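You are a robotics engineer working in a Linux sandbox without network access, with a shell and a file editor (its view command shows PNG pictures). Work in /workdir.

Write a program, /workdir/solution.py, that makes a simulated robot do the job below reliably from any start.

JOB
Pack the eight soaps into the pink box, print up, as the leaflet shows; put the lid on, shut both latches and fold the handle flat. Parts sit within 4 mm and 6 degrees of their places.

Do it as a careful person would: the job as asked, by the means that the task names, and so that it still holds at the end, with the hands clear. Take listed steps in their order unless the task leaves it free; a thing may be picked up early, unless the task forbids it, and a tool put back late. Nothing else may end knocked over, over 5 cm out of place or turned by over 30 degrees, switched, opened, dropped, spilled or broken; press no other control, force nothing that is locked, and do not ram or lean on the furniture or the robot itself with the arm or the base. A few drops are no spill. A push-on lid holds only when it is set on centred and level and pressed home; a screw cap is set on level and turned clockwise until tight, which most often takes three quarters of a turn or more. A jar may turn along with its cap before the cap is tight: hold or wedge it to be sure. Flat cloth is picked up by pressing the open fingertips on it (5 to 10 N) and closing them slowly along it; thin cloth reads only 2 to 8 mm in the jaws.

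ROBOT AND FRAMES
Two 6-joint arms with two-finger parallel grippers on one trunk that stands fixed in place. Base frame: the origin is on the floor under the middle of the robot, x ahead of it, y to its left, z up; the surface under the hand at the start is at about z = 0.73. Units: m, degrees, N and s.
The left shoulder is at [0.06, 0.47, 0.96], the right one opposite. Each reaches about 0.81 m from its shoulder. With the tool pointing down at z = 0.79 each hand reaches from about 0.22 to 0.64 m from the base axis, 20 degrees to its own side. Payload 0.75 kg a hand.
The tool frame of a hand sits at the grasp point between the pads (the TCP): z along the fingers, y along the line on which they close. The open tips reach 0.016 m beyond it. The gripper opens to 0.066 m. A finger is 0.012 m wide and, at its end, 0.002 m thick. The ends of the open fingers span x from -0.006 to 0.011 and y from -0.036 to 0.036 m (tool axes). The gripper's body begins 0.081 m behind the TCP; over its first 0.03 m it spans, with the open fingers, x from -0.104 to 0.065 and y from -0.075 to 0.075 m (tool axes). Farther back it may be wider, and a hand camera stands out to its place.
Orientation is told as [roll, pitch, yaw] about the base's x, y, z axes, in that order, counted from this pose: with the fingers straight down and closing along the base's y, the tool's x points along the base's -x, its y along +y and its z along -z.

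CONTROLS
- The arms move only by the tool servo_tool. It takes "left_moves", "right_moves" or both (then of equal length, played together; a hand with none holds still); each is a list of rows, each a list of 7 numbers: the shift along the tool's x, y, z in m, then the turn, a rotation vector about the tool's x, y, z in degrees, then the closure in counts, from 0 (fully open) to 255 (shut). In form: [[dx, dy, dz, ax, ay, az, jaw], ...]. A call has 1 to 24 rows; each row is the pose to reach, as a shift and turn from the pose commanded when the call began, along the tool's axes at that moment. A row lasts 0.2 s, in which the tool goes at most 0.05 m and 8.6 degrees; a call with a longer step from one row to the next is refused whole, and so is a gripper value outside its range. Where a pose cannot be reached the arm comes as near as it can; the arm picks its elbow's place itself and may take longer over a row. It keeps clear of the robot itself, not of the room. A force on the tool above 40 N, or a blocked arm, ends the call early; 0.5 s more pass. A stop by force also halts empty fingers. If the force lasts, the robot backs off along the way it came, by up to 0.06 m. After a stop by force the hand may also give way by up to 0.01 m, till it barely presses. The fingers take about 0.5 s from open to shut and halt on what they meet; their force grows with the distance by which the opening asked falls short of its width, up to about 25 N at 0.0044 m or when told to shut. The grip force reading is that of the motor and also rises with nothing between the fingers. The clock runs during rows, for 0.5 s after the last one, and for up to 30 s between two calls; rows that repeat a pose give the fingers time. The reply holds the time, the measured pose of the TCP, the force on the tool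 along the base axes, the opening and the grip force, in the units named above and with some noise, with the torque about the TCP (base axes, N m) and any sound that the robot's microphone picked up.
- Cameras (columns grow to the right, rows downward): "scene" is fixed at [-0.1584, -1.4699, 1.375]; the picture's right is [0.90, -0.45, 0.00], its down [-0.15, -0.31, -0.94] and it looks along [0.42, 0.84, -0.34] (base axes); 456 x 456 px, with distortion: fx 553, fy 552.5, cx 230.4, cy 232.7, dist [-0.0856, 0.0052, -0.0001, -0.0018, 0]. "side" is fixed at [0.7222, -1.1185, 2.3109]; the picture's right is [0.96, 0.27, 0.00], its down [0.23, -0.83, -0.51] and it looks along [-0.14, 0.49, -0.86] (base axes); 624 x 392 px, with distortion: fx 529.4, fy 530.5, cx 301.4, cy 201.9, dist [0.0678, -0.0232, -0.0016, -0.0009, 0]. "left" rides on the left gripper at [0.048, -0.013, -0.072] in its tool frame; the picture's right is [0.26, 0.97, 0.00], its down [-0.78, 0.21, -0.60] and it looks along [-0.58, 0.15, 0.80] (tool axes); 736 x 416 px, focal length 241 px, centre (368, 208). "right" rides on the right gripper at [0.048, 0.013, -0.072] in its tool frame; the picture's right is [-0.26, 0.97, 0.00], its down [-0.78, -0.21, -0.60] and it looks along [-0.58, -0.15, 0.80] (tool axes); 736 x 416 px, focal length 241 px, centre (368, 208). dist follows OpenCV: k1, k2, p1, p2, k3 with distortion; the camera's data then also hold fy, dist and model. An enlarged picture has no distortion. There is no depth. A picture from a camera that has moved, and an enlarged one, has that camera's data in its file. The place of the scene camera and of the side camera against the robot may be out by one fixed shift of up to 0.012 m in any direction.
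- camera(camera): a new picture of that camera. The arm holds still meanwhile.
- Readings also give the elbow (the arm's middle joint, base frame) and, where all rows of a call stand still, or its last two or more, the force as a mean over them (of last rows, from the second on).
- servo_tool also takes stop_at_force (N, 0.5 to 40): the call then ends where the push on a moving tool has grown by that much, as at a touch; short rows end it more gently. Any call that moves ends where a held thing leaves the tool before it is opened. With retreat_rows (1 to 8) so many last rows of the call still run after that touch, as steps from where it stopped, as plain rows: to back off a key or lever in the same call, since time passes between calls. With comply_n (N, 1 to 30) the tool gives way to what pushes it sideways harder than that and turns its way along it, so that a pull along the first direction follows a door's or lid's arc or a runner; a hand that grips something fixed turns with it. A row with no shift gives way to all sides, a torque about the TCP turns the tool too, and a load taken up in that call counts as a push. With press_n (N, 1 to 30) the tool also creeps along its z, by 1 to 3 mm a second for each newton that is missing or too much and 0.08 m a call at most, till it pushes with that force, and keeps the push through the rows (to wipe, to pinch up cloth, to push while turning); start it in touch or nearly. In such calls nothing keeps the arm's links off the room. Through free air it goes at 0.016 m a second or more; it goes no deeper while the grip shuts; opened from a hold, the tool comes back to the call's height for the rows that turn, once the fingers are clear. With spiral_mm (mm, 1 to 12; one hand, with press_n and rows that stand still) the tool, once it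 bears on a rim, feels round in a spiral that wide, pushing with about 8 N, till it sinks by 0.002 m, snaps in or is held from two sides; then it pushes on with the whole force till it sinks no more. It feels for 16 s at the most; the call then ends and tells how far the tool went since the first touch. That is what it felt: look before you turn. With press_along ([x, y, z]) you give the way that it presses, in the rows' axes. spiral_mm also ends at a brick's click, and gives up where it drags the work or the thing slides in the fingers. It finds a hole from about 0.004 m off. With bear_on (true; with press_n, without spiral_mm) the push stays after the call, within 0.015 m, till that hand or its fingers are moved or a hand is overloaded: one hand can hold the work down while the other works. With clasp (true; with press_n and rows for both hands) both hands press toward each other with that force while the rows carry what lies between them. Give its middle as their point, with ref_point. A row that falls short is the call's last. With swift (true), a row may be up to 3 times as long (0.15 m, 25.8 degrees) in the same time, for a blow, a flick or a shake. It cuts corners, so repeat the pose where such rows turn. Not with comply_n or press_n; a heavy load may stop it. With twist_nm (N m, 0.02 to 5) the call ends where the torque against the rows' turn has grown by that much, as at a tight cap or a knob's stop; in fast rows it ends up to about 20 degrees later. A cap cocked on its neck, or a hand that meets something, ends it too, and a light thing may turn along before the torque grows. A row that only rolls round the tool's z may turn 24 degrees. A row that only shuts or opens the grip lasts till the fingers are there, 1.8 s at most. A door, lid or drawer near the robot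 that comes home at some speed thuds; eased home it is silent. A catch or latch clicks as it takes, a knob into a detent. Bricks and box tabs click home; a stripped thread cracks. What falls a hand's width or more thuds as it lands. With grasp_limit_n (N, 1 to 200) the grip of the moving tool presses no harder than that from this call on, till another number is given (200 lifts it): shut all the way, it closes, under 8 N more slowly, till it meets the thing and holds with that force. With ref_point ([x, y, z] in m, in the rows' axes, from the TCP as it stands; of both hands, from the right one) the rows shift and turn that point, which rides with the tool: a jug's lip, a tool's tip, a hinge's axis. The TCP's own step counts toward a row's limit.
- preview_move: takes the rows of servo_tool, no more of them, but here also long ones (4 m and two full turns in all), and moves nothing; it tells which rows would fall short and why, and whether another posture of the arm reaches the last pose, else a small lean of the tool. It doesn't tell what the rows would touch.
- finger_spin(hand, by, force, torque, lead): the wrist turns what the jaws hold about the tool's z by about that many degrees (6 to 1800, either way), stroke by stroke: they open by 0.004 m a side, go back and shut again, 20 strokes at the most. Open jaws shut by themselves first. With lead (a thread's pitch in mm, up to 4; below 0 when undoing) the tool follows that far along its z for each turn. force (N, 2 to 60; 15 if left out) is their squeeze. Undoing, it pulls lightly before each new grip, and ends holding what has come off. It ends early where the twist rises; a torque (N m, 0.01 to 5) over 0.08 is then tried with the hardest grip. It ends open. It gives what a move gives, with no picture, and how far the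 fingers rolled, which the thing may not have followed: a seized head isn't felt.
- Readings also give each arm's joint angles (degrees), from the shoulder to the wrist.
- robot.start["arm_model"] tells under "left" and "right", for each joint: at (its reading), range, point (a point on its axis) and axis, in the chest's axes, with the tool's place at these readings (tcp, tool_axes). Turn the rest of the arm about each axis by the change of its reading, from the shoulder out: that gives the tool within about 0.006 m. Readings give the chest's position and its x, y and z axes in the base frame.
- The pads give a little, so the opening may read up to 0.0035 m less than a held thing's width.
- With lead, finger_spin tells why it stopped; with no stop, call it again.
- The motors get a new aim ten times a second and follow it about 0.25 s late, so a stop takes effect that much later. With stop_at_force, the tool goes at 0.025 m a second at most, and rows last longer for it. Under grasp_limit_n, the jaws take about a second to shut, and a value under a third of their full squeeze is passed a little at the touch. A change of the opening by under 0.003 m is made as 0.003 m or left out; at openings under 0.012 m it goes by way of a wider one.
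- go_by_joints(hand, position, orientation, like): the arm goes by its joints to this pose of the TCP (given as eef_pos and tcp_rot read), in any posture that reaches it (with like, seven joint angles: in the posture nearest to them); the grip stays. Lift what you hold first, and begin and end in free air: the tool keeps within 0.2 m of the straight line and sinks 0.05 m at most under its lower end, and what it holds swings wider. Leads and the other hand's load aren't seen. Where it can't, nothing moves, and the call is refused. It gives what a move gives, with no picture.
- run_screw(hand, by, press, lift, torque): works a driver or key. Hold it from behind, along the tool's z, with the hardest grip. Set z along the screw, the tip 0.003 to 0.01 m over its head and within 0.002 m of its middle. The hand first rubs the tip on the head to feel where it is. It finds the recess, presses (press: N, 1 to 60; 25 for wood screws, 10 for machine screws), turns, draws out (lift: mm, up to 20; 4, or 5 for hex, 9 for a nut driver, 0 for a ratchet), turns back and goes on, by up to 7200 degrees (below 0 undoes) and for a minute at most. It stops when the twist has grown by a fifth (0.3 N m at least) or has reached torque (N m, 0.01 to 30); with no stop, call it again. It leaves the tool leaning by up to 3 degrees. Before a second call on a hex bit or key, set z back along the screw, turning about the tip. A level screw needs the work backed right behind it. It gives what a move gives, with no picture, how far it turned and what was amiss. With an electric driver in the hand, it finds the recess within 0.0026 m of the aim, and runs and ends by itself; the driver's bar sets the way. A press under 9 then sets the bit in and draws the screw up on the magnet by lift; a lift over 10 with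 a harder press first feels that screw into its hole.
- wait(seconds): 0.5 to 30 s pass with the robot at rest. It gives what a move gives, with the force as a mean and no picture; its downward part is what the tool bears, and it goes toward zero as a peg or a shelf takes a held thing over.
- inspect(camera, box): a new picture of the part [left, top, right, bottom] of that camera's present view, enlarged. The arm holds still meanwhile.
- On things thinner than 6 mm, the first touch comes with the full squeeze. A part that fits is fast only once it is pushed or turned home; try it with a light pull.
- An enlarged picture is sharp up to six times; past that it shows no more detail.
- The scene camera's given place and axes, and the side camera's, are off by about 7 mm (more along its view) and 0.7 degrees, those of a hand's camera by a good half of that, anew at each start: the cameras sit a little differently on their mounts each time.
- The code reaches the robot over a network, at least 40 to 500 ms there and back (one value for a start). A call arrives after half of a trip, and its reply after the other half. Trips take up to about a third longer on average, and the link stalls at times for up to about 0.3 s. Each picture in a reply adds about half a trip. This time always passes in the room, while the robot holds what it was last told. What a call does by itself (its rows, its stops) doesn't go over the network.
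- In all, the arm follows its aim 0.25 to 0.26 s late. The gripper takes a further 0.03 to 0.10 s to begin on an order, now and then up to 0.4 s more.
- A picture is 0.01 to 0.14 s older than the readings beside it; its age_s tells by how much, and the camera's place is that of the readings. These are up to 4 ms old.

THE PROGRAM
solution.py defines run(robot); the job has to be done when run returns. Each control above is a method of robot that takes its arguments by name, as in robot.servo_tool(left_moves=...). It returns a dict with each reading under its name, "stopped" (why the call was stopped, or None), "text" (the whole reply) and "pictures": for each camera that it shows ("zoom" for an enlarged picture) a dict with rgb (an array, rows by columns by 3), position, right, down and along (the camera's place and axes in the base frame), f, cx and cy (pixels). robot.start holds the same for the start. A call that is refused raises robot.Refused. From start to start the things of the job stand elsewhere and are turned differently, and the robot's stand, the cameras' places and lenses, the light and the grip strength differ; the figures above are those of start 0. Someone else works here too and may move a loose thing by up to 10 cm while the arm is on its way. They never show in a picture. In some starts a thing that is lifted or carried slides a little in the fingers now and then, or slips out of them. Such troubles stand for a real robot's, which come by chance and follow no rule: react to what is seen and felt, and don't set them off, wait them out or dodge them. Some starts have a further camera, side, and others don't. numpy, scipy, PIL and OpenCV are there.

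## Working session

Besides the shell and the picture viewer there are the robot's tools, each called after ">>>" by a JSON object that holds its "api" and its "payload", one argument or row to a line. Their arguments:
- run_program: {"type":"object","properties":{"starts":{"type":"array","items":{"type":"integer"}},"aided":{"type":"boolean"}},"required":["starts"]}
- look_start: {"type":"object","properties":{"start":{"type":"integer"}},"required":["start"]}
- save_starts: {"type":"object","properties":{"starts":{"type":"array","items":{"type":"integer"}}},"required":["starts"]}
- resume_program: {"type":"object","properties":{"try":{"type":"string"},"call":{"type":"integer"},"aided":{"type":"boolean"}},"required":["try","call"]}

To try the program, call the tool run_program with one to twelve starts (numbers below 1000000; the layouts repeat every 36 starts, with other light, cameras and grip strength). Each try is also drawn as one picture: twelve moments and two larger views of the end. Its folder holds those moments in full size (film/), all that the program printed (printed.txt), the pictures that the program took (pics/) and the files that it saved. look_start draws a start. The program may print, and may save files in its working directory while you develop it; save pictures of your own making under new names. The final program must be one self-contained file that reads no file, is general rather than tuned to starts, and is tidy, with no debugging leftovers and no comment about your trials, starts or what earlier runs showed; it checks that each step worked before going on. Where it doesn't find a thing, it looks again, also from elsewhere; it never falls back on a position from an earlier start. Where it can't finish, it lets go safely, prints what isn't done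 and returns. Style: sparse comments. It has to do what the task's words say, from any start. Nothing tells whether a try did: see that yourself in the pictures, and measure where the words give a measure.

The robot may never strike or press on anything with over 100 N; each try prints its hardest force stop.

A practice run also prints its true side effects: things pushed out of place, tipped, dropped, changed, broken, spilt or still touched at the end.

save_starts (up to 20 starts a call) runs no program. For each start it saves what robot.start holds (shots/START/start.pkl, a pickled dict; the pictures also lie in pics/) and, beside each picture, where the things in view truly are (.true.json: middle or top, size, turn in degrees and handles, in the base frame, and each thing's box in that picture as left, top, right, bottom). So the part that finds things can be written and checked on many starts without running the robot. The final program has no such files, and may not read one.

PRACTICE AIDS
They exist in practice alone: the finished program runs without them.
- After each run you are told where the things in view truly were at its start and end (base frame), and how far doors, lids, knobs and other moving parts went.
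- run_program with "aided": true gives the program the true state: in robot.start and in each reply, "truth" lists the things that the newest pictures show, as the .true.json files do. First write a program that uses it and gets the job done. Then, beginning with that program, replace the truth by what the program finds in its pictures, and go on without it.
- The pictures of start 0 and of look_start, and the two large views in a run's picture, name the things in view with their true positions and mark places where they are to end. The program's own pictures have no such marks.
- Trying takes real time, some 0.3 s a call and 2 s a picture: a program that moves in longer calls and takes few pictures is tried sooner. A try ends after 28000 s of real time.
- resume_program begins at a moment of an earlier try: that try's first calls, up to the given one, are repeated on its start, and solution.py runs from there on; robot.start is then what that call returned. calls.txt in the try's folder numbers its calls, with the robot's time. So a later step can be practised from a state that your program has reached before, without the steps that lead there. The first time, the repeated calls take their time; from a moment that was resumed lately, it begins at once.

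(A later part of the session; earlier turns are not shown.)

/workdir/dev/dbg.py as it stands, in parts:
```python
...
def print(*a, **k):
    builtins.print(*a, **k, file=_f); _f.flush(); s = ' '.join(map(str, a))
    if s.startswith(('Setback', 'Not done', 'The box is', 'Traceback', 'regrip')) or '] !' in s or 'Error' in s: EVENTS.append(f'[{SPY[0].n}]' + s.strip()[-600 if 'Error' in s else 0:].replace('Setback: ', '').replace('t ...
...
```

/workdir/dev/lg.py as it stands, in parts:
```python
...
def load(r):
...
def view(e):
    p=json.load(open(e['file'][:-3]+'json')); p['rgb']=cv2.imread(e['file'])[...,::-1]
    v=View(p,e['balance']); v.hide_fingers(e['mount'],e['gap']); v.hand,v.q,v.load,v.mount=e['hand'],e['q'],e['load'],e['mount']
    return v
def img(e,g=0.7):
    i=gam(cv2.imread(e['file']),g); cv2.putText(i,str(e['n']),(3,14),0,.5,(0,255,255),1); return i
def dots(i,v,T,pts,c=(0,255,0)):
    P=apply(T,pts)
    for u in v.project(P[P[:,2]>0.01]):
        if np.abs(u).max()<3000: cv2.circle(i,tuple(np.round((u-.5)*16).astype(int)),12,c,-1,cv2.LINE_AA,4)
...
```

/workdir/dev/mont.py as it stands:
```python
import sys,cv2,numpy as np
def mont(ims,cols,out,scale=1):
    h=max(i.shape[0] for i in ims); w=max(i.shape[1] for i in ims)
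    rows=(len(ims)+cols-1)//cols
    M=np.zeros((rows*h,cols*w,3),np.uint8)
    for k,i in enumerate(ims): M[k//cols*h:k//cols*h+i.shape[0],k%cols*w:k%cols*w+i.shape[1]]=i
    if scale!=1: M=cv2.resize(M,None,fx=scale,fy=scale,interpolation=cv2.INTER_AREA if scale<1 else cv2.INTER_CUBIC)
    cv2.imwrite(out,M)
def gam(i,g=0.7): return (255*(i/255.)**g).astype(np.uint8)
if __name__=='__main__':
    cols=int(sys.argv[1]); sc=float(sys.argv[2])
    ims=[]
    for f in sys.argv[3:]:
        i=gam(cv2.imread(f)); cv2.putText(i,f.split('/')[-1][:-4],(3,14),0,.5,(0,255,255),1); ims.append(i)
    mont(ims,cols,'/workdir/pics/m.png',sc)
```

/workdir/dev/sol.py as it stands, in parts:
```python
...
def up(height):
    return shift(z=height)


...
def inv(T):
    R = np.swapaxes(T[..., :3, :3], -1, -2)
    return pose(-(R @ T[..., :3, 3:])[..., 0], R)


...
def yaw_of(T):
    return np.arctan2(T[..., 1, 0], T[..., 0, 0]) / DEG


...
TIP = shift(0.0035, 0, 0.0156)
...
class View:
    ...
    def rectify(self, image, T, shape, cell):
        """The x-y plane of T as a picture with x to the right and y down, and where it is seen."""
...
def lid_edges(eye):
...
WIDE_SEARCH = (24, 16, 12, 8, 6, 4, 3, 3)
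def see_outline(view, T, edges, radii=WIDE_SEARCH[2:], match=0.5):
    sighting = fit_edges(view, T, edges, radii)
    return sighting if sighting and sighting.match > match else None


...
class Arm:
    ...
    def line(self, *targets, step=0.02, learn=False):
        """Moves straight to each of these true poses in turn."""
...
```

View /workdir/pics/m.png

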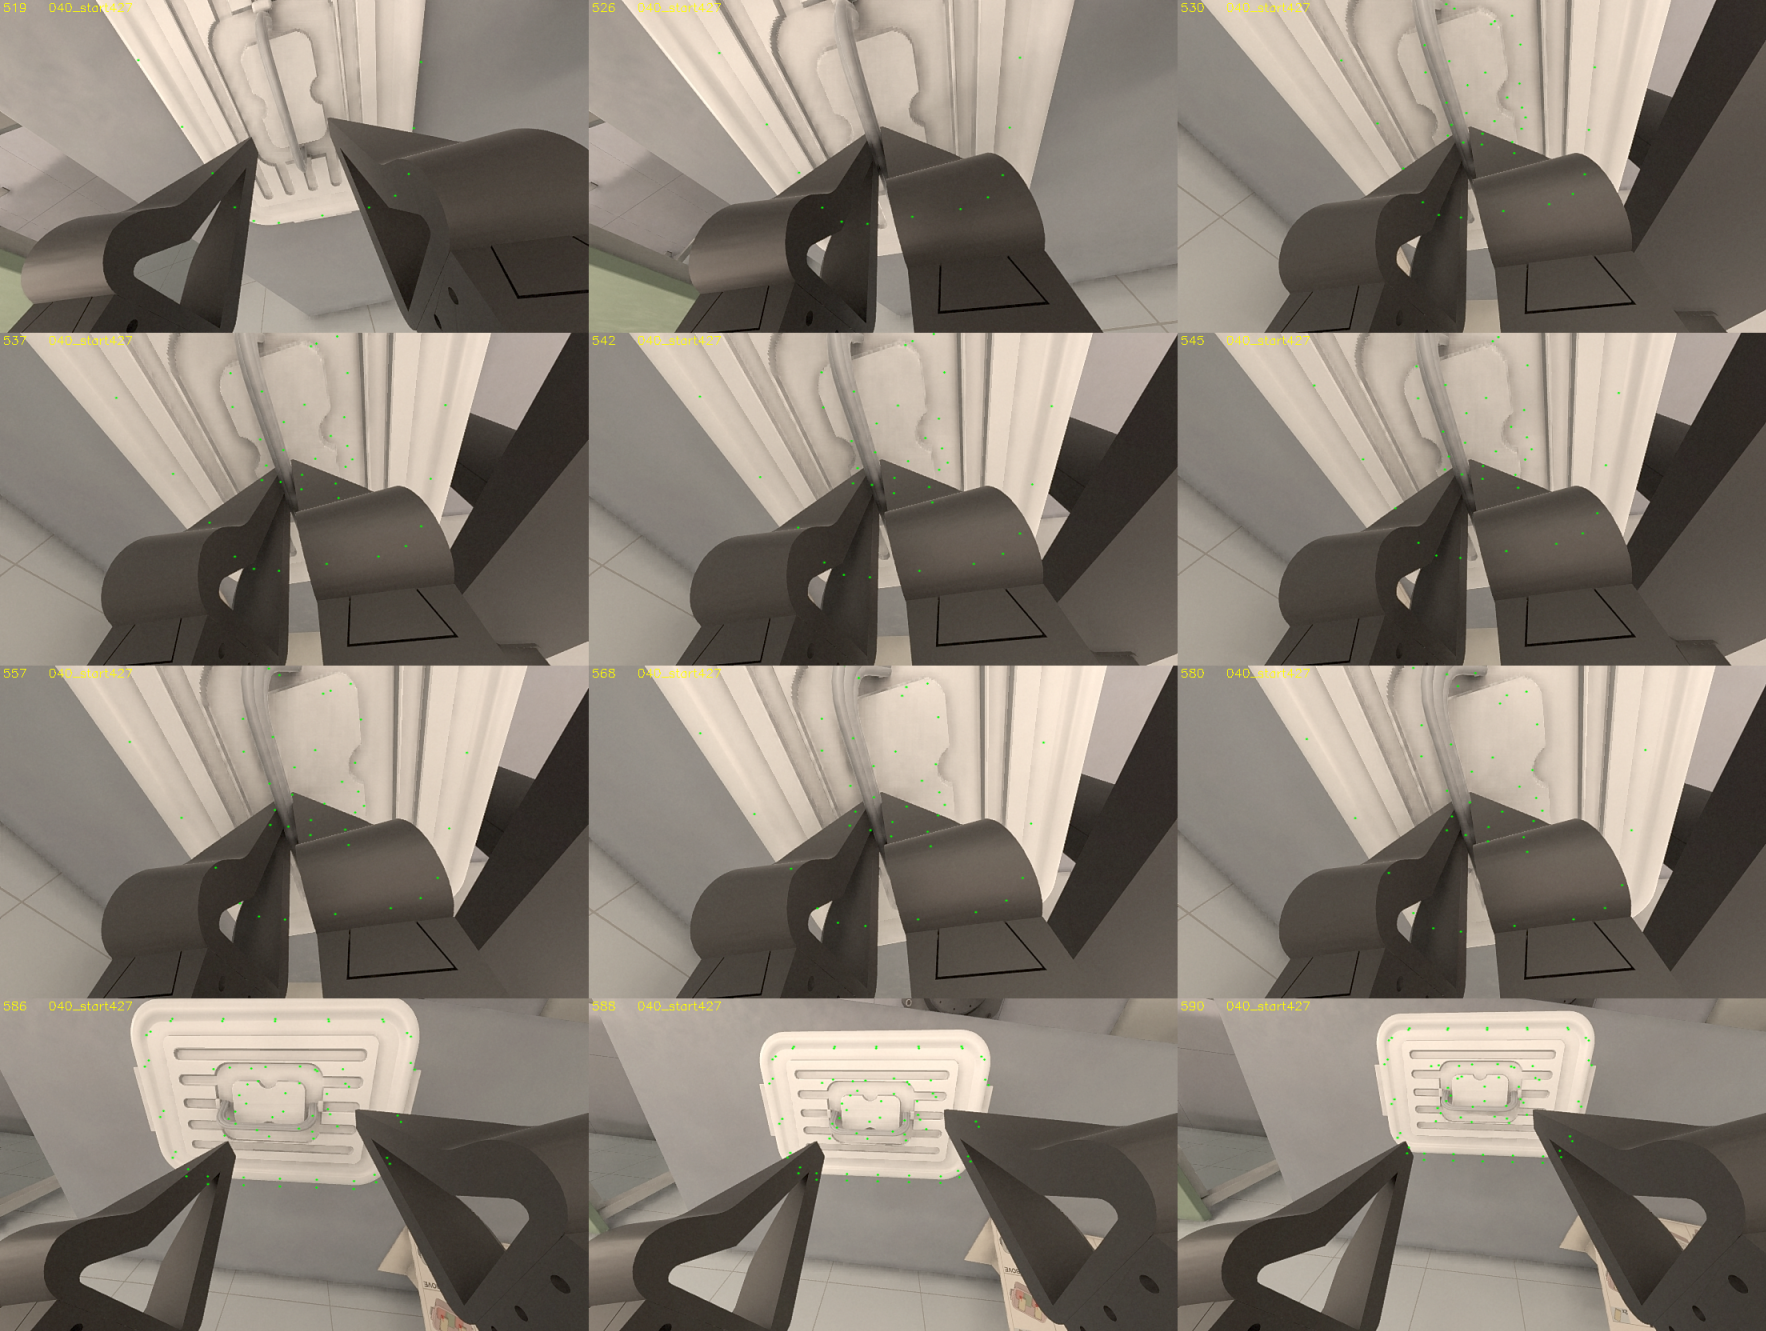

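```bash
cd /workdir/dev; cat lg.py; cat > t80.py <<'E'
from lg import *
run=sys.argv[1]; L=load(run)
for n,e in sorted(L.items()):
    if n<int(sys.argv[2]) or n>int(sys.argv[3]): continue
    tr={t['name']:t for t in e['truth'] or []}
    lid=[P for k,P,_ in e['poses'] if k=='lid'][0]; box=e['poses'][0][1]
    if e.get('grasp') is not None and e['load']==0.2: lid=e['cam']@inv(e['mount'])@e['grasp']
    tl=tr.get('soap box lid'); tb=tr.get('storage box')
    print(n,'est lid',lid[:3,3].round(4),yaw_of(lid).round(1),'true',tl and (tl['centre'],tl['yaw']),'| box',box[:2,3].round(4),tb and tb['centre'][:2], 'tip',(e['cam']@inv(e['mount'])@TIP)[:3,3].round(4))
E
python t80.py 040_start427 505 590
```

```text
import sys,os,pickle,glob,json
sys.path.insert(0,'/workdir/dev')
from sol import *
from mont import mont,gam
np.set_printoptions(suppress=True, precision=4, linewidth=170)
def rundir(r): return glob.glob(f'/workdir/runs/{r}*')[0]
def load(r):
    d=rundir(r); L=pickle.load(open(d+'/log.pkl','rb'))
    calls=[l.split() for l in open(d+'/calls.txt') if l[0].isdigit()]
    cams=[int(c[0]) for c in calls if c[3] in('camera','inspect')]
    files=sorted((f for f in glob.glob(d+'/pics/*.png') if not os.path.basename(f).startswith('000')),key=lambda f:int(os.path.basename(f).split('_')[0]))
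    m=dict(zip(cams[::-1],files[::-1])); off=0
    off=cams[-1]-max(e['n'] for e in L) if int(calls[-1][0])>L[-1]['n']+60 else 0
    for e in L: e['file']=m.get(e['n']+off)
    return {e['n']:e for e in L}
def view(e):
    p=json.load(open(e['file'][:-3]+'json')); p['rgb']=cv2.imread(e['file'])[...,::-1]
    v=View(p,e['balance']); v.hide_fingers(e['mount'],e['gap']); v.hand,v.q,v.load,v.mount=e['hand'],e['q'],e['load'],e['mount']
    return v
def img(e,g=0.7):
    i=gam(cv2.imread(e['file']),g); cv2.putText(i,str(e['n']),(3,14),0,.5,(0,255,255),1); return i
def dots(i,v,T,pts,c=(0,255,0)):
    P=apply(T,pts)
    for u in v.project(P[P[:,2]>0.01]):
        if np.abs(u).max()<3000: cv2.circle(i,tuple(np.round((u-.5)*16).astype(int)),12,c,-1,cv2.LINE_AA,4)
if __name__=='__main__':
    L=load(sys.argv[1]); mont([img(L[int(n)]) for n in sys.argv[4:]],int(sys.argv[2]),'/workdir/pics/m.png',float(sys.argv[3]))
505 est lid [ 0.4989 -0.5624  0.73  ] 165.6 true ([0.491, -0.565, 0.741], -15.0) | box [ 0.4423 -0.2342] [0.437, -0.239] tip [ 0.4494 -0.3051  0.8211]
507 est lid [ 0.4989 -0.5624  0.73  ] 165.6 true ([0.491, -0.565, 0.741], -15.0) | box [ 0.4423 -0.2342] [0.437, -0.239] tip [ 0.4505 -0.3047  0.8194]
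510 est lid [ 0.499  -0.5625  0.73  ] 165.6 true ([0.491, -0.565, 0.741], -15.0) | box [ 0.4424 -0.2343] [0.437, -0.239] tip [ 0.4274 -0.2165  1.0022]
512 est lid [ 0.4991 -0.5624  0.73  ] 165.5 true ([0.491, -0.565, 0.741], -15.0) | box [ 0.4424 -0.2343] [0.437, -0.239] tip [ 0.4259 -0.2163  0.9986]
515 est lid [ 0.4992 -0.5625  0.73  ] 165.5 true ([0.491, -0.565, 0.741], -15.0) | box [ 0.4425 -0.2344] [0.437, -0.239] tip [ 0.4405 -0.2373  0.9379]
517 est lid [ 0.4992 -0.5625  0.73  ] 165.5 true ([0.491, -0.565, 0.741], -15.0) | box [ 0.4425 -0.2344] [0.437, -0.239] tip [ 0.4977 -0.5583  0.9026]
519 est lid [ 0.4992 -0.5625  0.73  ] 165.5 true ([0.491, -0.565, 0.741], -15.0) | box [ 0.4425 -0.2344] [0.437, -0.239] tip [ 0.4991 -0.5608  0.8134]
526 est lid [ 0.5033 -0.5643  0.7692] 165.8 true ([0.494, -0.566, 0.779], -15.0) | box [ 0.4425 -0.2344] [0.437, -0.239] tip [ 0.5018 -0.5638  0.8065]
530 est lid [ 0.4449 -0.2385  0.9239] -83.2 true ([0.44, -0.252, 0.933], 96.0) | box [ 0.4425 -0.2344] [0.437, -0.239] tip [ 0.4448 -0.2375  0.9587]
537 est lid [ 0.4436 -0.2355  0.8848] -83.2 true ([0.438, -0.249, 0.893], 96.0) | box [ 0.4425 -0.2344] [0.437, -0.239] tip [ 0.4431 -0.2362  0.9194]
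542 est lid [ 0.4421 -0.2334  0.8767] -83.1 true ([0.437, -0.247, 0.885], 96.0) | box [ 0.4425 -0.2344] [0.437, -0.239] tip [ 0.4464 -0.2349  0.911 ]
545 est lid [ 0.444  -0.2302  0.9001] -83.2 true ([0.439, -0.244, 0.908], 96.0) | box [ 0.4425 -0.2344] [0.437, -0.239] tip [ 0.4467 -0.2324  0.9344]
552 est lid [ 0.4438 -0.2395  0.8847] -83.4 true ([0.438, -0.253, 0.893], 96.0) | box [ 0.4425 -0.2344] [0.437, -0.239] tip [ 0.4457 -0.24    0.919 ]
557 est lid [ 0.4466 -0.2383  0.8725] -83.0 true ([0.43, -0.253, 0.889], 97.0) | box [ 0.4425 -0.2344] [0.437, -0.239] tip [ 0.4496 -0.2409  0.9107]
560 est lid [ 0.4503 -0.2336  0.896 ] -82.8 true ([0.433, -0.249, 0.912], 97.0) | box [ 0.4425 -0.2344] [0.437, -0.239] tip [ 0.4499 -0.2375  0.9343]
564 est lid [ 0.4416 -0.2311  0.8833] -82.9 true ([0.424, -0.246, 0.9], 97.0) | box [ 0.4425 -0.2344] [0.437, -0.239] tip [ 0.4418 -0.2329  0.9218]
568 est lid [ 0.4406 -0.2301  0.8722] -83.2 true ([0.423, -0.245, 0.889], 96.0) | box [ 0.4425 -0.2344] [0.437, -0.239] tip [ 0.4421 -0.2331  0.9096]
571 est lid [ 0.4404 -0.23    0.8938] -83.2 true ([0.422, -0.245, 0.91], 96.0) | box [ 0.4425 -0.2344] [0.437, -0.239] tip [ 0.4418 -0.2332  0.931 ]
575 est lid [ 0.4452 -0.2351  0.8847] -83.1 true ([0.427, -0.249, 0.901], 96.0) | box [ 0.4425 -0.2344] [0.437, -0.239] tip [ 0.4464 -0.237   0.922 ]
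580 est lid [ 0.4496 -0.2337  0.8634] -83.2 true ([0.427, -0.249, 0.89], 96.0) | box [ 0.4425 -0.2344] [0.437, -0.239] tip [ 0.4492 -0.2368  0.9091]
586 est lid [ 0.4496 -0.2337  0.869 ] -83.2 true ([0.427, -0.249, 0.89], 96.0) | box [ 0.4425 -0.2344] [0.437, -0.239] tip [ 0.4192 -0.212   1.0265]
588 est lid [ 0.4496 -0.2337  0.869 ] -83.2 true ([0.427, -0.249, 0.89], 96.0) | box [ 0.4425 -0.2344] [0.437, -0.239] tip [ 0.3998 -0.2236  1.0733]
590 est lid [ 0.4496 -0.2337  0.869 ] -83.2 true ([0.427, -0.249, 0.89], 96.0) | box [ 0.4425 -0.2344] [0.437, -0.239] tip [ 0.4273 -0.2483  1.1052]
```

```bash
cd /workdir/dev; cat > t81.py <<'E'
from lg import *
L=load(sys.argv[1]); out=[]
for n in map(int,sys.argv[2:]):
    e=L[n]; v=view(e); i=img(e,1.3)
    T=inv(e['mount'])@e['grasp']
    p=lid_edges(inv(T)[:3,3])[0]; dots(i,v,T,p)
    r=[]
    for s in (5,3,1,0):
        f=see_outline(v,T,lid_edges,WIDE_SEARCH[s:],0.1)
        if f: r.append((round(f.match,2),round(f.seen,2),((inv(e['mount']@f.T)@TIP)[:3,3]*1000).round(1)))
    print(n,r)
    out.append(i)
mont(out,2,'/workdir/pics/m.png',1.2)
E
python t81.py 040_start427 526 530 542 557 568 580; grep -n "LID_HOLDS" -A3 src/f_plan.py | head -20
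```

```text
526 [(np.float64(1.0), np.float64(0.26), array([ 0.6,  0.1, 37.3])), (np.float64(1.0), np.float64(0.26), array([ 0.6,  0.1, 37.3])), (np.float64(1.0), np.float64(0.26), array([ 0.6,  0.1, 37.3])), (np.float64(1.0), np.float64(0.26), array([ 0.6,  0.1, 37.3]))]
530 [(np.float64(1.0), np.float64(0.26), array([ 0.2,  0.7, 34.8])), (np.float64(1.0), np.float64(0.26), array([ 0.2,  0.7, 34.8])), (np.float64(1.0), np.float64(0.26), array([ 0.2,  0.7, 34.8])), (np.float64(1.0), np.float64(0.26), array([ 0.2,  0.7, 34.8]))]
542 [(np.float64(1.0), np.float64(0.25), array([ 0.7,  4.4, 34.3])), (np.float64(1.0), np.float64(0.25), array([ 0.7,  4.4, 34.3])), (np.float64(1.0), np.float64(0.25), array([ 0.7,  4.4, 34.3])), (np.float64(1.0), np.float64(0.25), array([ 0.7,  4.4, 34.3]))]
557 [(np.float64(0.89), np.float64(0.25), array([ 1.2,  3.4, 38.2])), (np.float64(0.89), np.float64(0.25), array([ 1.2,  3.4, 38.2])), (np.float64(0.89), np.float64(0.25), array([ 1.2,  3.4, 38.2])), (np.float64(0.89), np.float64(0.25), array([ 1.2,  3.4, 38.2]))]
568 [(np.float64(0.79), np.float64(0.26), array([ 2.3,  1.4, 37.4])), (np.float64(0.79), np.float64(0.26), array([ 2.3,  1.4, 37.4])), (np.float64(0.79), np.float64(0.26), array([ 2.2,  1.4, 37.4])), (np.float64(0.79), np.float64(0.26), array([ 2.3,  1.4, 37.4]))]
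580 [(np.float64(0.97), np.float64(0.27), array([ 2.2, -0.2, 45.7])), (np.float64(0.97), np.float64(0.27), array([ 2.2, -0.2, 45.7])), (np.float64(0.97), np.float64(0.27), array([ 2.2, -0.2, 45.7])), (np.float64(0.97), np.float64(0.27), array([ 2.2, -0.2, 45.7]))]
33:LID_HOLDS = either_way('carry', ['right'], [(shift(z=0.055) @ grip_pose(tilt, 0, 0.016), 1 + tilt / 30)
34-                                            for tilt in (0, 12, 25)], 0.04)
35-BOX_HOLDS = either_way('slide', ['right'], [(shift(x, y, BOX_HEIGHT) @ grip_pose(tilt), 1 + tilt / 40 + 5 * abs(x))
36-                                            for x, y, tilt in grid((-0.06, 0, 0.06), (-0.09, 0.09), (0, 20))], 0.045)
--
64:        return LID_HOLDS if thing.kind == 'lid' else BOX_HOLDS
65-
66-    def reach_cost(self, hold, tools):
67-        """For each row of tool poses: nothing if well within reach, endless if not all are reached."""
--
172:        cost, blocked, _ = self.gripping(goals, SOAP_HOLDS if thing.kind in SOAP else LID_HOLDS, later, fixed)
173-        cost += self.effort(blocked, later, fixed + [other for other in later if other.kind == 'box'])
174-        return self.moves(thing, self.holds(thing), goals, cost - 1, fixed=fixed)
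175-
```

View /workdir/pics/m.png

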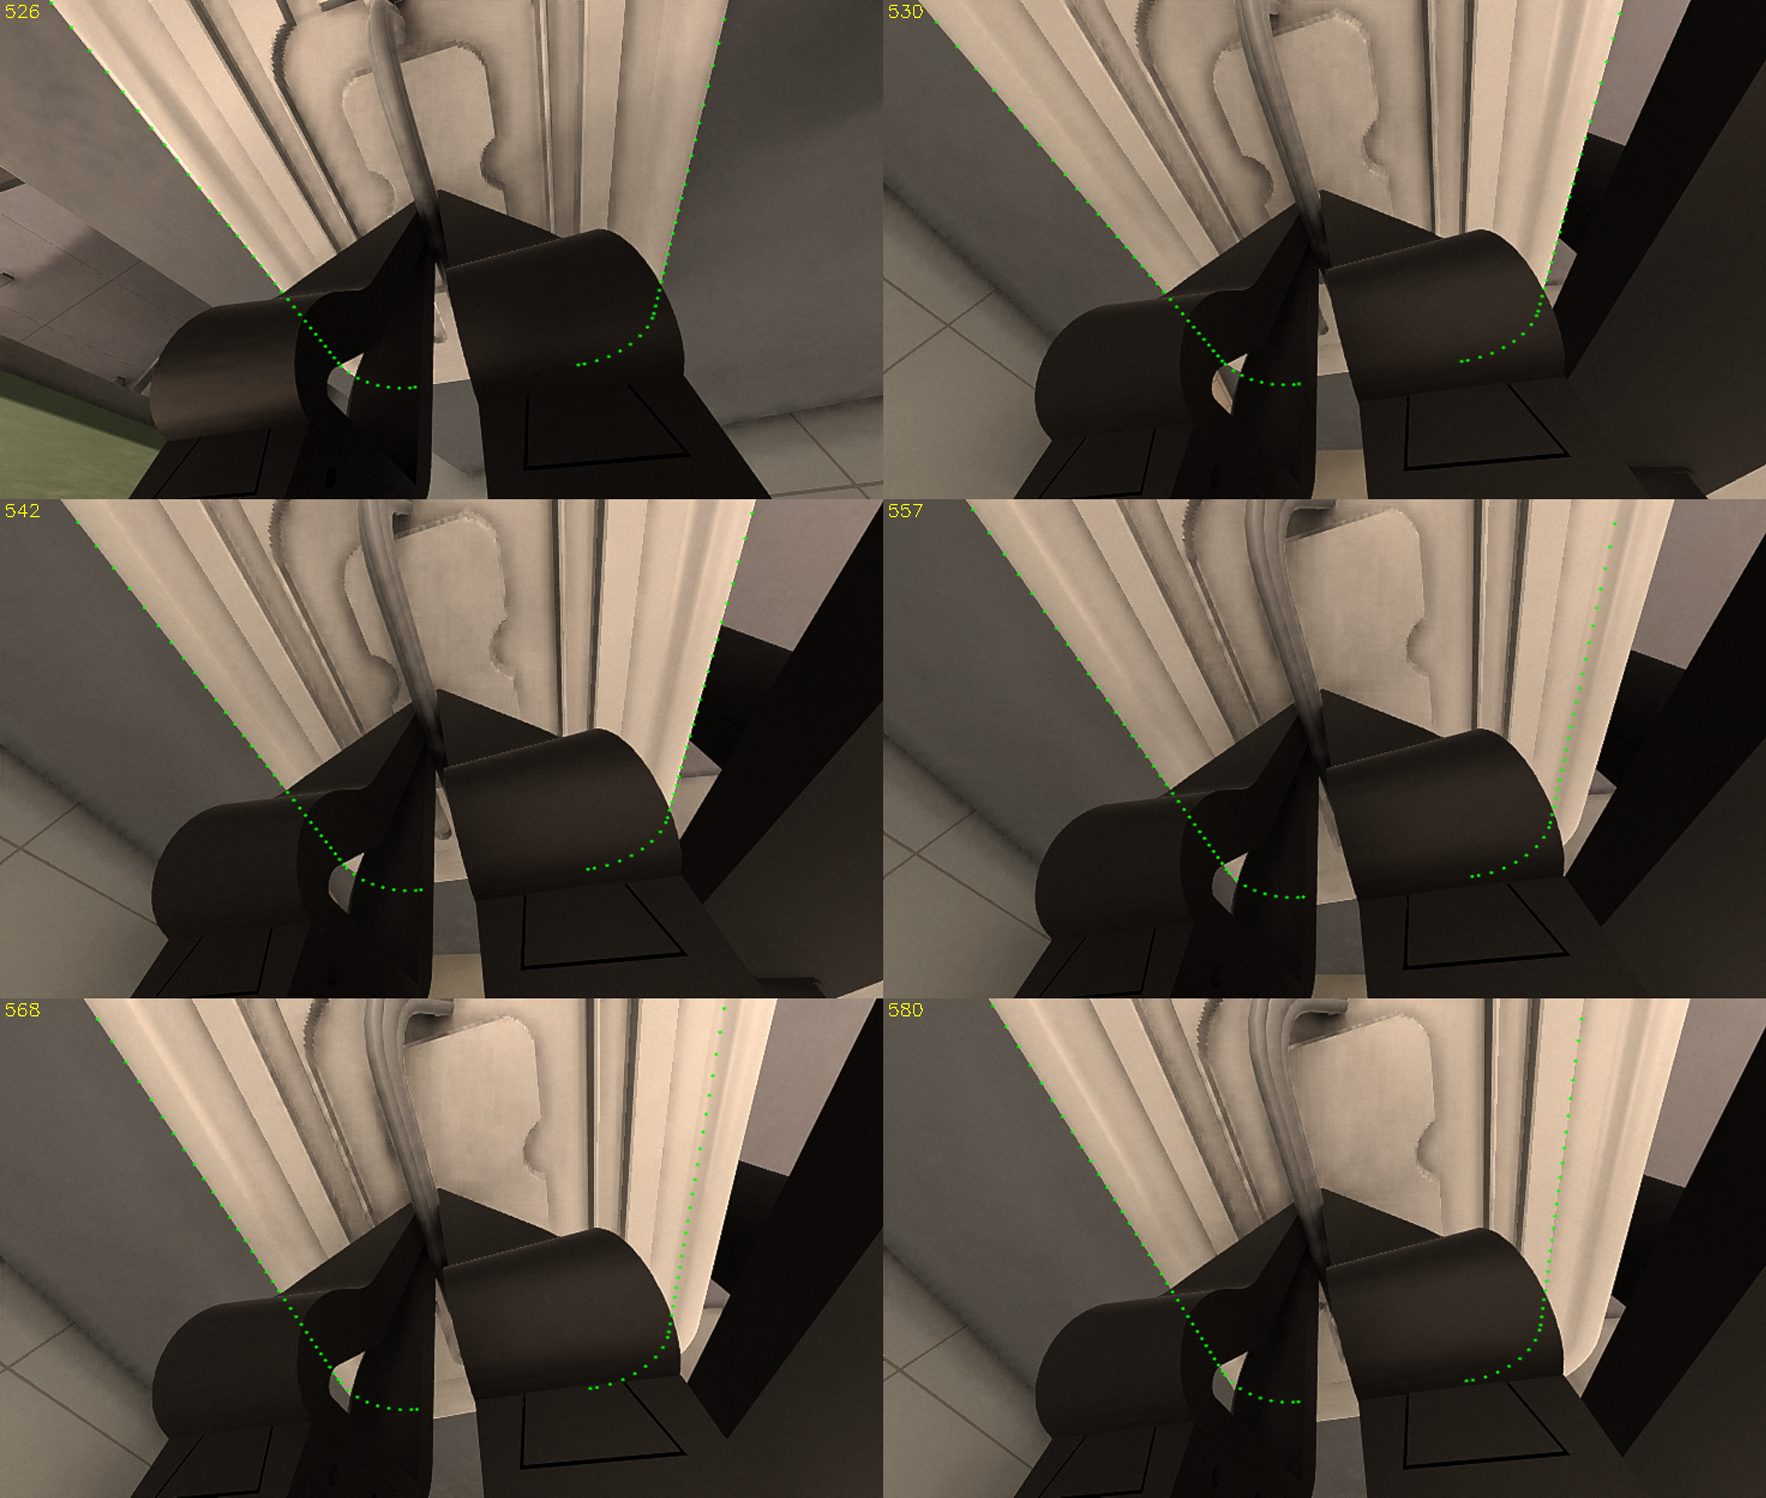

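```bash
cd /workdir/runs; for d in 028_* 029_* 034_* 035_* 037_* 040_*; do [ -f $d/log.txt ] && echo "$d $(grep -c '^lid \[' $d/log.txt) $(grep '^lid \[' $d/log.txt | head -1 | cut -c1-150) $(grep '^lid rise' $d/log.txt | cut -c9-25 | tr '\n' ';')"; done
```

```text
028_start181 2 lid [ -1.3  -0.7 145.9] 2.1 [ 3.7  0.3 14.6] [([0.433, -0.229, 0.885], 100.0, 2), ([0.435, -0.231, 0.805], -80.0, 0)]  1.1 0.2 1.0;
028_start191 5 lid [  1.9   0.3 146.9] 2.1 [-1.4 -0.4 19.6] [([0.427, -0.32, 0.885], -84.0, 2), ([0.429, -0.322, 0.805], -84.0, 0)]  1.6 0.4 1.0;
028_start194 1 lid [ -0.6  -0.9 140.9] 0.8 [-0.5 -2.7  8.3] [([0.411, -0.272, 0.88], 100.0, 0), ([0.411, -0.273, 0.805], 100.0, 0)]  2.1 0.4 1.0; 2.1 0.3 1.0;
028_start195 1 lid [ -0.3  -2.4 140.3] 0.1 [1.4 0.3 8.9] [([0.45, -0.235, 0.88], 99.0, 0), ([0.449, -0.233, 0.805], 99.0, 0)]  0.7 0.2 1.0;
028_start196 5 lid [  0.2   0.5 148.1] 0.9 [ 0.7 -2.6 13.6] [([0.372, -0.26, 0.885], -82.0, 4), ([0.367, -0.261, 0.805], -82.0, 0)]  13.7 3.3 1.0; 2.5 0.4 1.0;
028_start197 0  
028_start198 1 lid [ -0.7   0.8 140.9] 0.3 [-0.9 -1.   8.6] [([0.439, -0.234, 0.88], 98.0, 0), ([0.439, -0.236, 0.805], 98.0, 0)]  1.3 0.3 1.0;
028_start200 1 lid [ -0.9  -2.  140.6] 0.4 [-0.5 -0.6 10.1] [([0.416, -0.265, 0.88], -84.0, 0), ([0.414, -0.264, 0.805], -84.0, 0)]  1.6 0.2 1.0;
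028_start208 1 lid [ -0.1  -0.1 140.6] 0.2 [ 0.  -0.7  9.4] [([0.426, -0.261, 0.88], 98.0, 0), ([0.427, -0.262, 0.805], -82.0, 0)]  1.1 0.2 1.0;
028_start212 1 lid [  0.   -1.4 140.3] 0.5 [-0.7 -1.3 12.5] [([0.451, -0.281, 0.88], -83.0, 0), ([0.449, -0.283, 0.805], 97.0, 0)]  1.3 0.2 1.0;
028_start214 1 lid [ -1.4   0.1 140.5] 0.2 [ 0.2 -1.2  8.3] [([0.399, -0.206, 0.88], 91.0, 0), ([0.399, -0.208, 0.805], -89.0, 0)]  1.5 0.2 1.0;
028_start215 1 lid [ -0.7   0.5 141.5] 0.5 [-0.4  0.1  7.5] [([0.404, -0.258, 0.88], 98.0, 0), ([0.403, -0.259, 0.805], -82.0, 0)]  1.5 0.2 1.0; 1.2 0.2 1.0;
029_start216 1 lid [ -0.3  -0.2 141.6] 0.4 [0.5 1.  1.3] [([0.493, -0.25, 0.881], 98.0, 0), ([0.494, -0.25, 0.805], -82.0, 0)]  0.8 0.2 1.0;
029_start218 1 lid [ -0.   -1.5 140.9] 0.2 [ 0.2 -1.5 11.6] [([0.394, -0.242, 0.88], -82.0, 0), ([0.393, -0.244, 0.805], -82.0, 0)]  1.6 0.2 1.0;
029_start219 1 lid [  0.    0.5 140.2] 0.1 [ 1.5 -0.8  8.7] [([0.436, -0.244, 0.88], 99.0, 0), ([0.436, -0.242, 0.805], -81.0, 0)]  1.5 0.4 1.0;
029_start220 1 lid [  0.9   1.  140.7] 0.3 [ 1.6  1.2 13.2] [([0.469, -0.271, 0.88], 104.0, 0), ([0.468, -0.27, 0.805], 104.0, 0)]  1.7 0.4 1.0;
029_start221 1 lid [  2.1   0.8 140.8] 0.3 [ 1.4 -1.1 11.3] [([0.456, -0.262, 0.88], 91.0, 0), ([0.456, -0.26, 0.805], 91.0, 0)]  1.3 0.2 1.0;
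029_start222 1 lid [  0.2  -0.1 141.2] 0.4 [1.7 0.2 7.6] [([0.502, -0.217, 0.88], -91.0, 0), ([0.502, -0.217, 0.805], 89.0, 0)]  1.9 0.3 0.977272; 2.6 0.6 0.988636;
029_start223 1 lid [  0.8  -1.  140.6] 0.4 [ 2.4  1.6 11.3] [([0.437, -0.291, 0.88], 96.0, 0), ([0.439, -0.289, 0.805], 96.0, 0)]  1.8 0.3 1.0;
029_start224 1 lid [  0.1   1.  140.8] 0.2 [ 0.6 -1.5 11.2] [([0.426, -0.265, 0.88], 85.0, 0), ([0.428, -0.265, 0.805], -95.0, 0)]  2.0 0.3 1.0;
029_start225 1 lid [  1.   -1.  140.7] 0.0 [4.2 3.1 1.1] [([0.482, -0.283, 0.88], -83.0, 0), ([0.483, -0.281, 0.805], -83.0, 0)]  1.1 0.2 1.0; 1.5 0.2 1.0;
029_start226 1 lid [  0.6   2.3 141. ] 0.3 [ 1.3 -1.5  9.7] [([0.427, -0.307, 0.88], 98.0, 0), ([0.426, -0.308, 0.805], 98.0, 0)]  1.9 0.4 1.0;
029_start228 1 lid [ -0.9  -0.6 140.6] 0.0 [ 0.3 -0.3  9.6] [([0.458, -0.273, 0.88], 98.0, 0), ([0.459, -0.274, 0.805], 97.0, 0)]  1.3 0.3 1.0;
029_start229 1 lid [  0.6   0.9 139.6] 0.1 [ 0.7 -0.3  6.2] [([0.396, -0.261, 0.88], 99.0, 0), ([0.395, -0.263, 0.805], -81.0, 0)]  0.7 0.2 1.0;
034_start235 1 lid [ -1.2   0.8 140.7] 0.1 [ 1.4  0.7 10.4] [([0.435, -0.262, 0.88], 98.0, 0), ([0.437, -0.263, 0.805], -82.0, 0)]  1.4 0.3 1.0;
034_start237 0  
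034_start238 0  
034_start239 1 lid [  1.1   1.2 140.8] 0.2 [-0.1 -1.2 13.3] [([0.412, -0.288, 0.88], 98.0, 0), ([0.414, -0.287, 0.805], 98.0, 0)]  1.7 0.3 1.0;
034_start240 1 lid [  0.9   0.6 140.8] 0.6 [ 3.7  0.  10.8] [([0.489, -0.221, 0.88], 90.0, 0), ([0.488, -0.221, 0.805], 90.0, 0)]  1.3 0.2 1.0;
034_start241 1 lid [ -2.9  -1.8 140.9] 0.4 [ 0.  -1.1 12.9] [([0.419, -0.263, 0.88], -80.0, 0), ([0.418, -0.262, 0.805], 100.0, 0)]  2.5 0.5 1.0;
034_start242 0  
034_start243 1 lid [ -0.3   0.4 140.9] 0.2 [ 0.6 -3.  10.9] [([0.387, -0.238, 0.88], -79.0, 0), ([0.387, -0.24, 0.805], -79.0, 0)]  1.5 0.3 1.0;
034_start245 1 lid [ -0.6   0.9 140.5] 0.4 [1.2 0.6 1.7] [([0.407, -0.267, 0.88], -82.0, 0), ([0.407, -0.269, 0.805], 99.0, 0)]  1.5 0.3 1.0;
034_start246 0  
034_start247 1 lid [  0.1  -0.1 140.9] 0.4 [-1.9 -2.5  7.1] [([0.43, -0.248, 0.88], -83.0, 0), ([0.431, -0.248, 0.805], 97.0, 0)]  1.8 0.3 1.0; 1.7 0.2 1.0;
034_start249 1 lid [ -0.6   1.7 140.7] 0.2 [ 1.4  0.2 13.7] [([0.443, -0.277, 0.88], 89.0, 0), ([0.442, -0.278, 0.805], -91.0, 0)]  1.6 0.2 1.0; 1.6 0.2 1.0;
035_start237 1 lid [  0.2  -0.4 140.6] 0.3 [ 1.1 -0.9  9.8] [([0.424, -0.267, 0.88], -82.0, 0), ([0.425, -0.269, 0.805], 98.0, 0)]  1.8 0.3 1.0;
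035_start238 2 lid [ -1.1  -0.1 146.9] 2.0 [ 1.9 -0.7 16.5] [([0.429, -0.293, 0.885], -83.0, 2), ([0.427, -0.296, 0.805], -82.0, 0)]  2.6 0.5 1.0; 2.4 0.5 1.0;
035_start242 4 lid [  0.6   1.8 145.5] 0.9 [-2.5  0.  16.5] [([0.492, -0.263, 0.885], -83.0, 3), ([0.495, -0.262, 0.805], -83.0, 0)]  1.6 0.3 0.988764;
035_start243 1 lid [  1.2  -1.1 140.9] 0.1 [ 1.4 -1.1 12.2] [([0.394, -0.242, 0.88], 91.0, 0), ([0.395, -0.241, 0.805], -89.0, 0)]  1.6 0.3 1.0;
035_start246 1 lid [  0.1  -2.3 140.9] 0.1 [1.2 1.5 9.7] [([0.428, -0.259, 0.88], -87.0, 0), ([0.426, -0.258, 0.805], -87.0, 0)]  1.6 0.3 1.0; 1.3 0.2 1.0;
035_start258 1 lid [  0.6   0.1 141.2] 0.3 [ 0.4  0.4 14.2] [([0.501, -0.217, 0.88], -91.0, 0), ([0.502, -0.217, 0.805], 89.0, 0)]  1.7 0.2 0.954545;
035_start261 1 lid [  0.5   1.9 140.4] 0.3 [-1.3  0.6  9.5] [([0.469, -0.291, 0.88], 96.0, 0), ([0.468, -0.293, 0.805], -84.0, 0)]  1.5 0.3 1.0;
035_start263 3 lid [  2.    7.9 145.2] 1.6 [ 4.7  1.1 14. ] [([0.427, -0.292, 0.885], 97.0, 2), ([0.426, -0.287, 0.805], 97.0, 0)]  1.9 0.4 1.0;
035_start265 1 lid [  0.5  -0.  140.1] 0.3 [ 0.2 -0.7  7.6] [([0.416, -0.239, 0.88], 99.0, 0), ([0.417, -0.241, 0.805], -81.0, 0)]  1.1 0.2 1.0;
035_start269 0  
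035_start271 1 lid [  1.9   0.  141. ] 0.1 [0.7 1.2 9.7] [([0.429, -0.268, 0.88], 98.0, 0), ([0.43, -0.268, 0.805], -82.0, 0)]  1.5 0.3 1.0; 1.6 0.3 1.0;
035_start283 2 lid [  0.5   0.4 146.6] 2.4 [ 1.7 -0.8 15.6] [([0.429, -0.24, 0.885], -82.0, 2), ([0.429, -0.243, 0.805], 98.0, 0)]  1.9 0.3 1.0;
037_start111 1 lid [ -0.8   1.6 140.9] 0.5 [0.8 0.2 1.4] [([0.476, -0.268, 0.88], -82.0, 0), ([0.474, -0.267, 0.805], -82.0, 0)]  1.3 0.3 1.0;
037_start218 1 lid [  0.9  -1.  141. ] 0.3 [-0.2 -1.9 14. ] [([0.394, -0.242, 0.88], -82.0, 0), ([0.393, -0.243, 0.805], -82.0, 0)]  1.7 0.2 1.0;
037_start225 1 lid [  0.2   0.3 140.6] 0.1 [ 1.1 -0.7  7.7] [([0.484, -0.279, 0.88], -83.0, 0), ([0.485, -0.281, 0.805], -83.0, 0)]  1.1 0.2 1.0; 1.5 0.2 0.988764;
037_start269 1 lid [  1.6   0.5 141.4] 0.6 [0.6 1.4 8.7] [([0.443, -0.264, 0.88], 98.0, 0), ([0.443, -0.264, 0.805], -82.0, 0)]  1.9 0.3 1.0;
037_start290 1 lid [  0.6  -0.4 141. ] 0.4 [ 0.7 -0.9 12.7] [([0.39, -0.241, 0.88], -83.0, 0), ([0.39, -0.243, 0.805], -83.0, 0)]  1.5 0.2 1.0;
037_start291 1 lid [  0.8  -0.9 140.8] 0.3 [ 1.4 -0.1 12.9] [([0.438, -0.247, 0.88], 98.0, 0), ([0.44, -0.246, 0.805], -82.0, 0)]  0.8 0.2 1.0;
037_start292 1 lid [  0.4   2.2 140.7] 0.6 [ 1.7 -0.1  7.7] [([0.47, -0.27, 0.88], 104.0, 0), ([0.468, -0.27, 0.805], 104.0, 0)]  1.9 0.3 1.0;
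037_start298 1 lid [ -0.    0.1 142.1] 0.9 [ 0.7 -2.1  3.1] [([0.423, -0.304, 0.881], 98.0, 1), ([0.423, -0.306, 0.805], 98.0, 0)]  2.1 0.3 1.0;
037_start302 1 lid [ -0.6  -1.  140.9] 0.5 [-0.6  0.3 10.8] [([0.408, -0.289, 0.88], -81.0, 0), ([0.409, -0.287, 0.805], 99.0, 0)]  3.8 0.7 1.0;
037_start305 1 lid [  0.8   0.1 141. ] 0.5 [1.6 0.9 8.4] [([0.445, -0.263, 0.88], 98.0, 0), ([0.445, -0.264, 0.805], -82.0, 0)]  1.8 0.2 1.0; 1.7 0.2 1.0;
037_start310 1 lid [  1.4   1.8 141.4] 0.8 [ 2.6 -0.6 13.5] [([0.435, -0.278, 0.88], -85.0, 0), ([0.433, -0.278, 0.805], 96.0, 0)]  1.7 0.2 1.0;
037_start341 1 lid [  1.1   2.  141.1] 0.5 [ 2.3 -0.4 10. ] [([0.426, -0.267, 0.88], 97.0, 0), ([0.425, -0.267, 0.805], -83.0, 0)]  1.9 0.3 1.0;
040_start397 1 lid [  1.   -0.9 140.3] 0.2 [ 3.3  0.5 12.7] [([0.415, -0.241, 0.88], 98.0, 0), ([0.416, -0.239, 0.805], -82.0, 0)]  1.2 0.2 1.0;
040_start400 1 lid [ -1.3  -1.4 140.7] 0.1 [ 1.6 -0.4 12.5] [([0.466, -0.271, 0.88], -76.0, 0), ([0.468, -0.271, 0.805], 104.0, 0)]  2.0 0.4 1.0;
040_start403 1 lid [ -0.1  -1.1 140.5] 0.2 [1.  0.4 7.7] [([0.431, -0.264, 0.88], -81.0, 0), ([0.433, -0.266, 0.805], -81.0, 0)]  1.9 0.3 1.0;
040_start406 1 lid [ -0.1  -2.  140.4] 0.3 [ 1.9  2.6 15.8] [([0.422, -0.305, 0.88], -82.0, 0), ([0.424, -0.303, 0.805], 98.0, 0)]  2.1 0.4 1.0;
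040_start409 1 lid [ -0.8  -0.1 140.1] 0.2 [ 0.8 -0.2  9. ] [([0.39, -0.264, 0.88], 99.0, 0), ([0.391, -0.266, 0.805], -81.0, 0)]  1.0 0.2 1.0; 0.9 0.2 1.0;
040_start412 1 lid [  0.7   0.3 140.5] 0.3 [ 0.7  0.8 12.5] [([0.367, -0.262, 0.88], 98.0, 0), ([0.368, -0.259, 0.805], -82.0, 0)]  1.7 0.2 1.0;
040_start415 1 lid [ -2.1   0.8 140.6] 0.2 [ 2.   1.5 12.5] [([0.43, -0.266, 0.88], 98.0, 0), ([0.431, -0.265, 0.805], -82.0, 0)]  1.9 0.4 1.0;
040_start418 1 lid [ -0.7  -1.1 140.5] 0.4 [ 1.7 -1.7 12.1] [([0.438, -0.279, 0.88], 96.0, 0), ([0.44, -0.278, 0.805], 96.0, 0)]  2.0 0.3 1.0;
040_start421 2 lid [  0.4  -0.7 145.8] 1.0 [ 4.4  1.  16.8] [([0.415, -0.263, 0.885], 99.0, 2), ([0.417, -0.261, 0.805], 99.0, 0)]  2.0 0.4 1.0;
040_start424 1 lid [ -0.5  -1.2 140.7] 0.0 [0.  0.6 9.1] [([0.438, -0.267, 0.88], -83.0, 0), ([0.438, -0.265, 0.805], -83.0, 0)]  1.4 0.2 1.0;
040_start427 4 lid [ -1.1  -0.2 146.7] 2.3 [ 3.  -0.9 12.5] [([0.437, -0.247, 0.885], 96.0, 2), ([0.437, -0.239, 0.805], -84.0, 0)]  0.6 2.9 0.865168;
040_start430 1 lid [ -0.8   0.3 140.7] 0.2 [ 2.2 -1.7 14.6] [([0.399, -0.203, 0.88], 81.0, 0), ([0.4, -0.202, 0.805], -99.0, 0)]  1.6 0.3 1.0; 2.0 0.3 1.0;
```

```bash
cd /workdir/dev; cat > t82.py <<'E'
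from lg import *
# first in-hand picture of the lid in many runs, rectified at a height
out=[]; z=float(sys.argv[1])
for r in sorted(glob.glob('/workdir/runs/040_*')):
    L=load(os.path.basename(r))
    es=[e for n,e in sorted(L.items()) if e['load']==0.2 and e.get('grasp') is not None]
    e=es[0]; v=view(e); T=inv(e['mount'])@e['grasp']
    p,s=v.rectify(v.rgb,T@up(z),(401,361),0.00035)
    p=np.clip((p-np.percentile(p[s>0],2))/(np.percentile(p[s>0],99)-np.percentile(p[s>0],2))*255,0,255).astype(np.uint8)[...,::-1].copy()
    for k in range(-6,7):
        cv2.line(p,(int(180+k*10/.35),0),(int(180+k*10/.35),8+8*(k==0)),(0,0,255)); cv2.line(p,(0,int(200+k*10/.35)),(8+8*(k==0),int(200+k*10/.35)),(0,0,255))
    cv2.putText(p,r[-3:]+' '+str((inv(T)[:3,3]*1000).round()),(10,390),0,.45,(0,255,255),1)
    out.append(p)
mont(out,4,'/workdir/pics/m.png',1.25)
E
python t82.py 0.015
```

```text
(no output)
```

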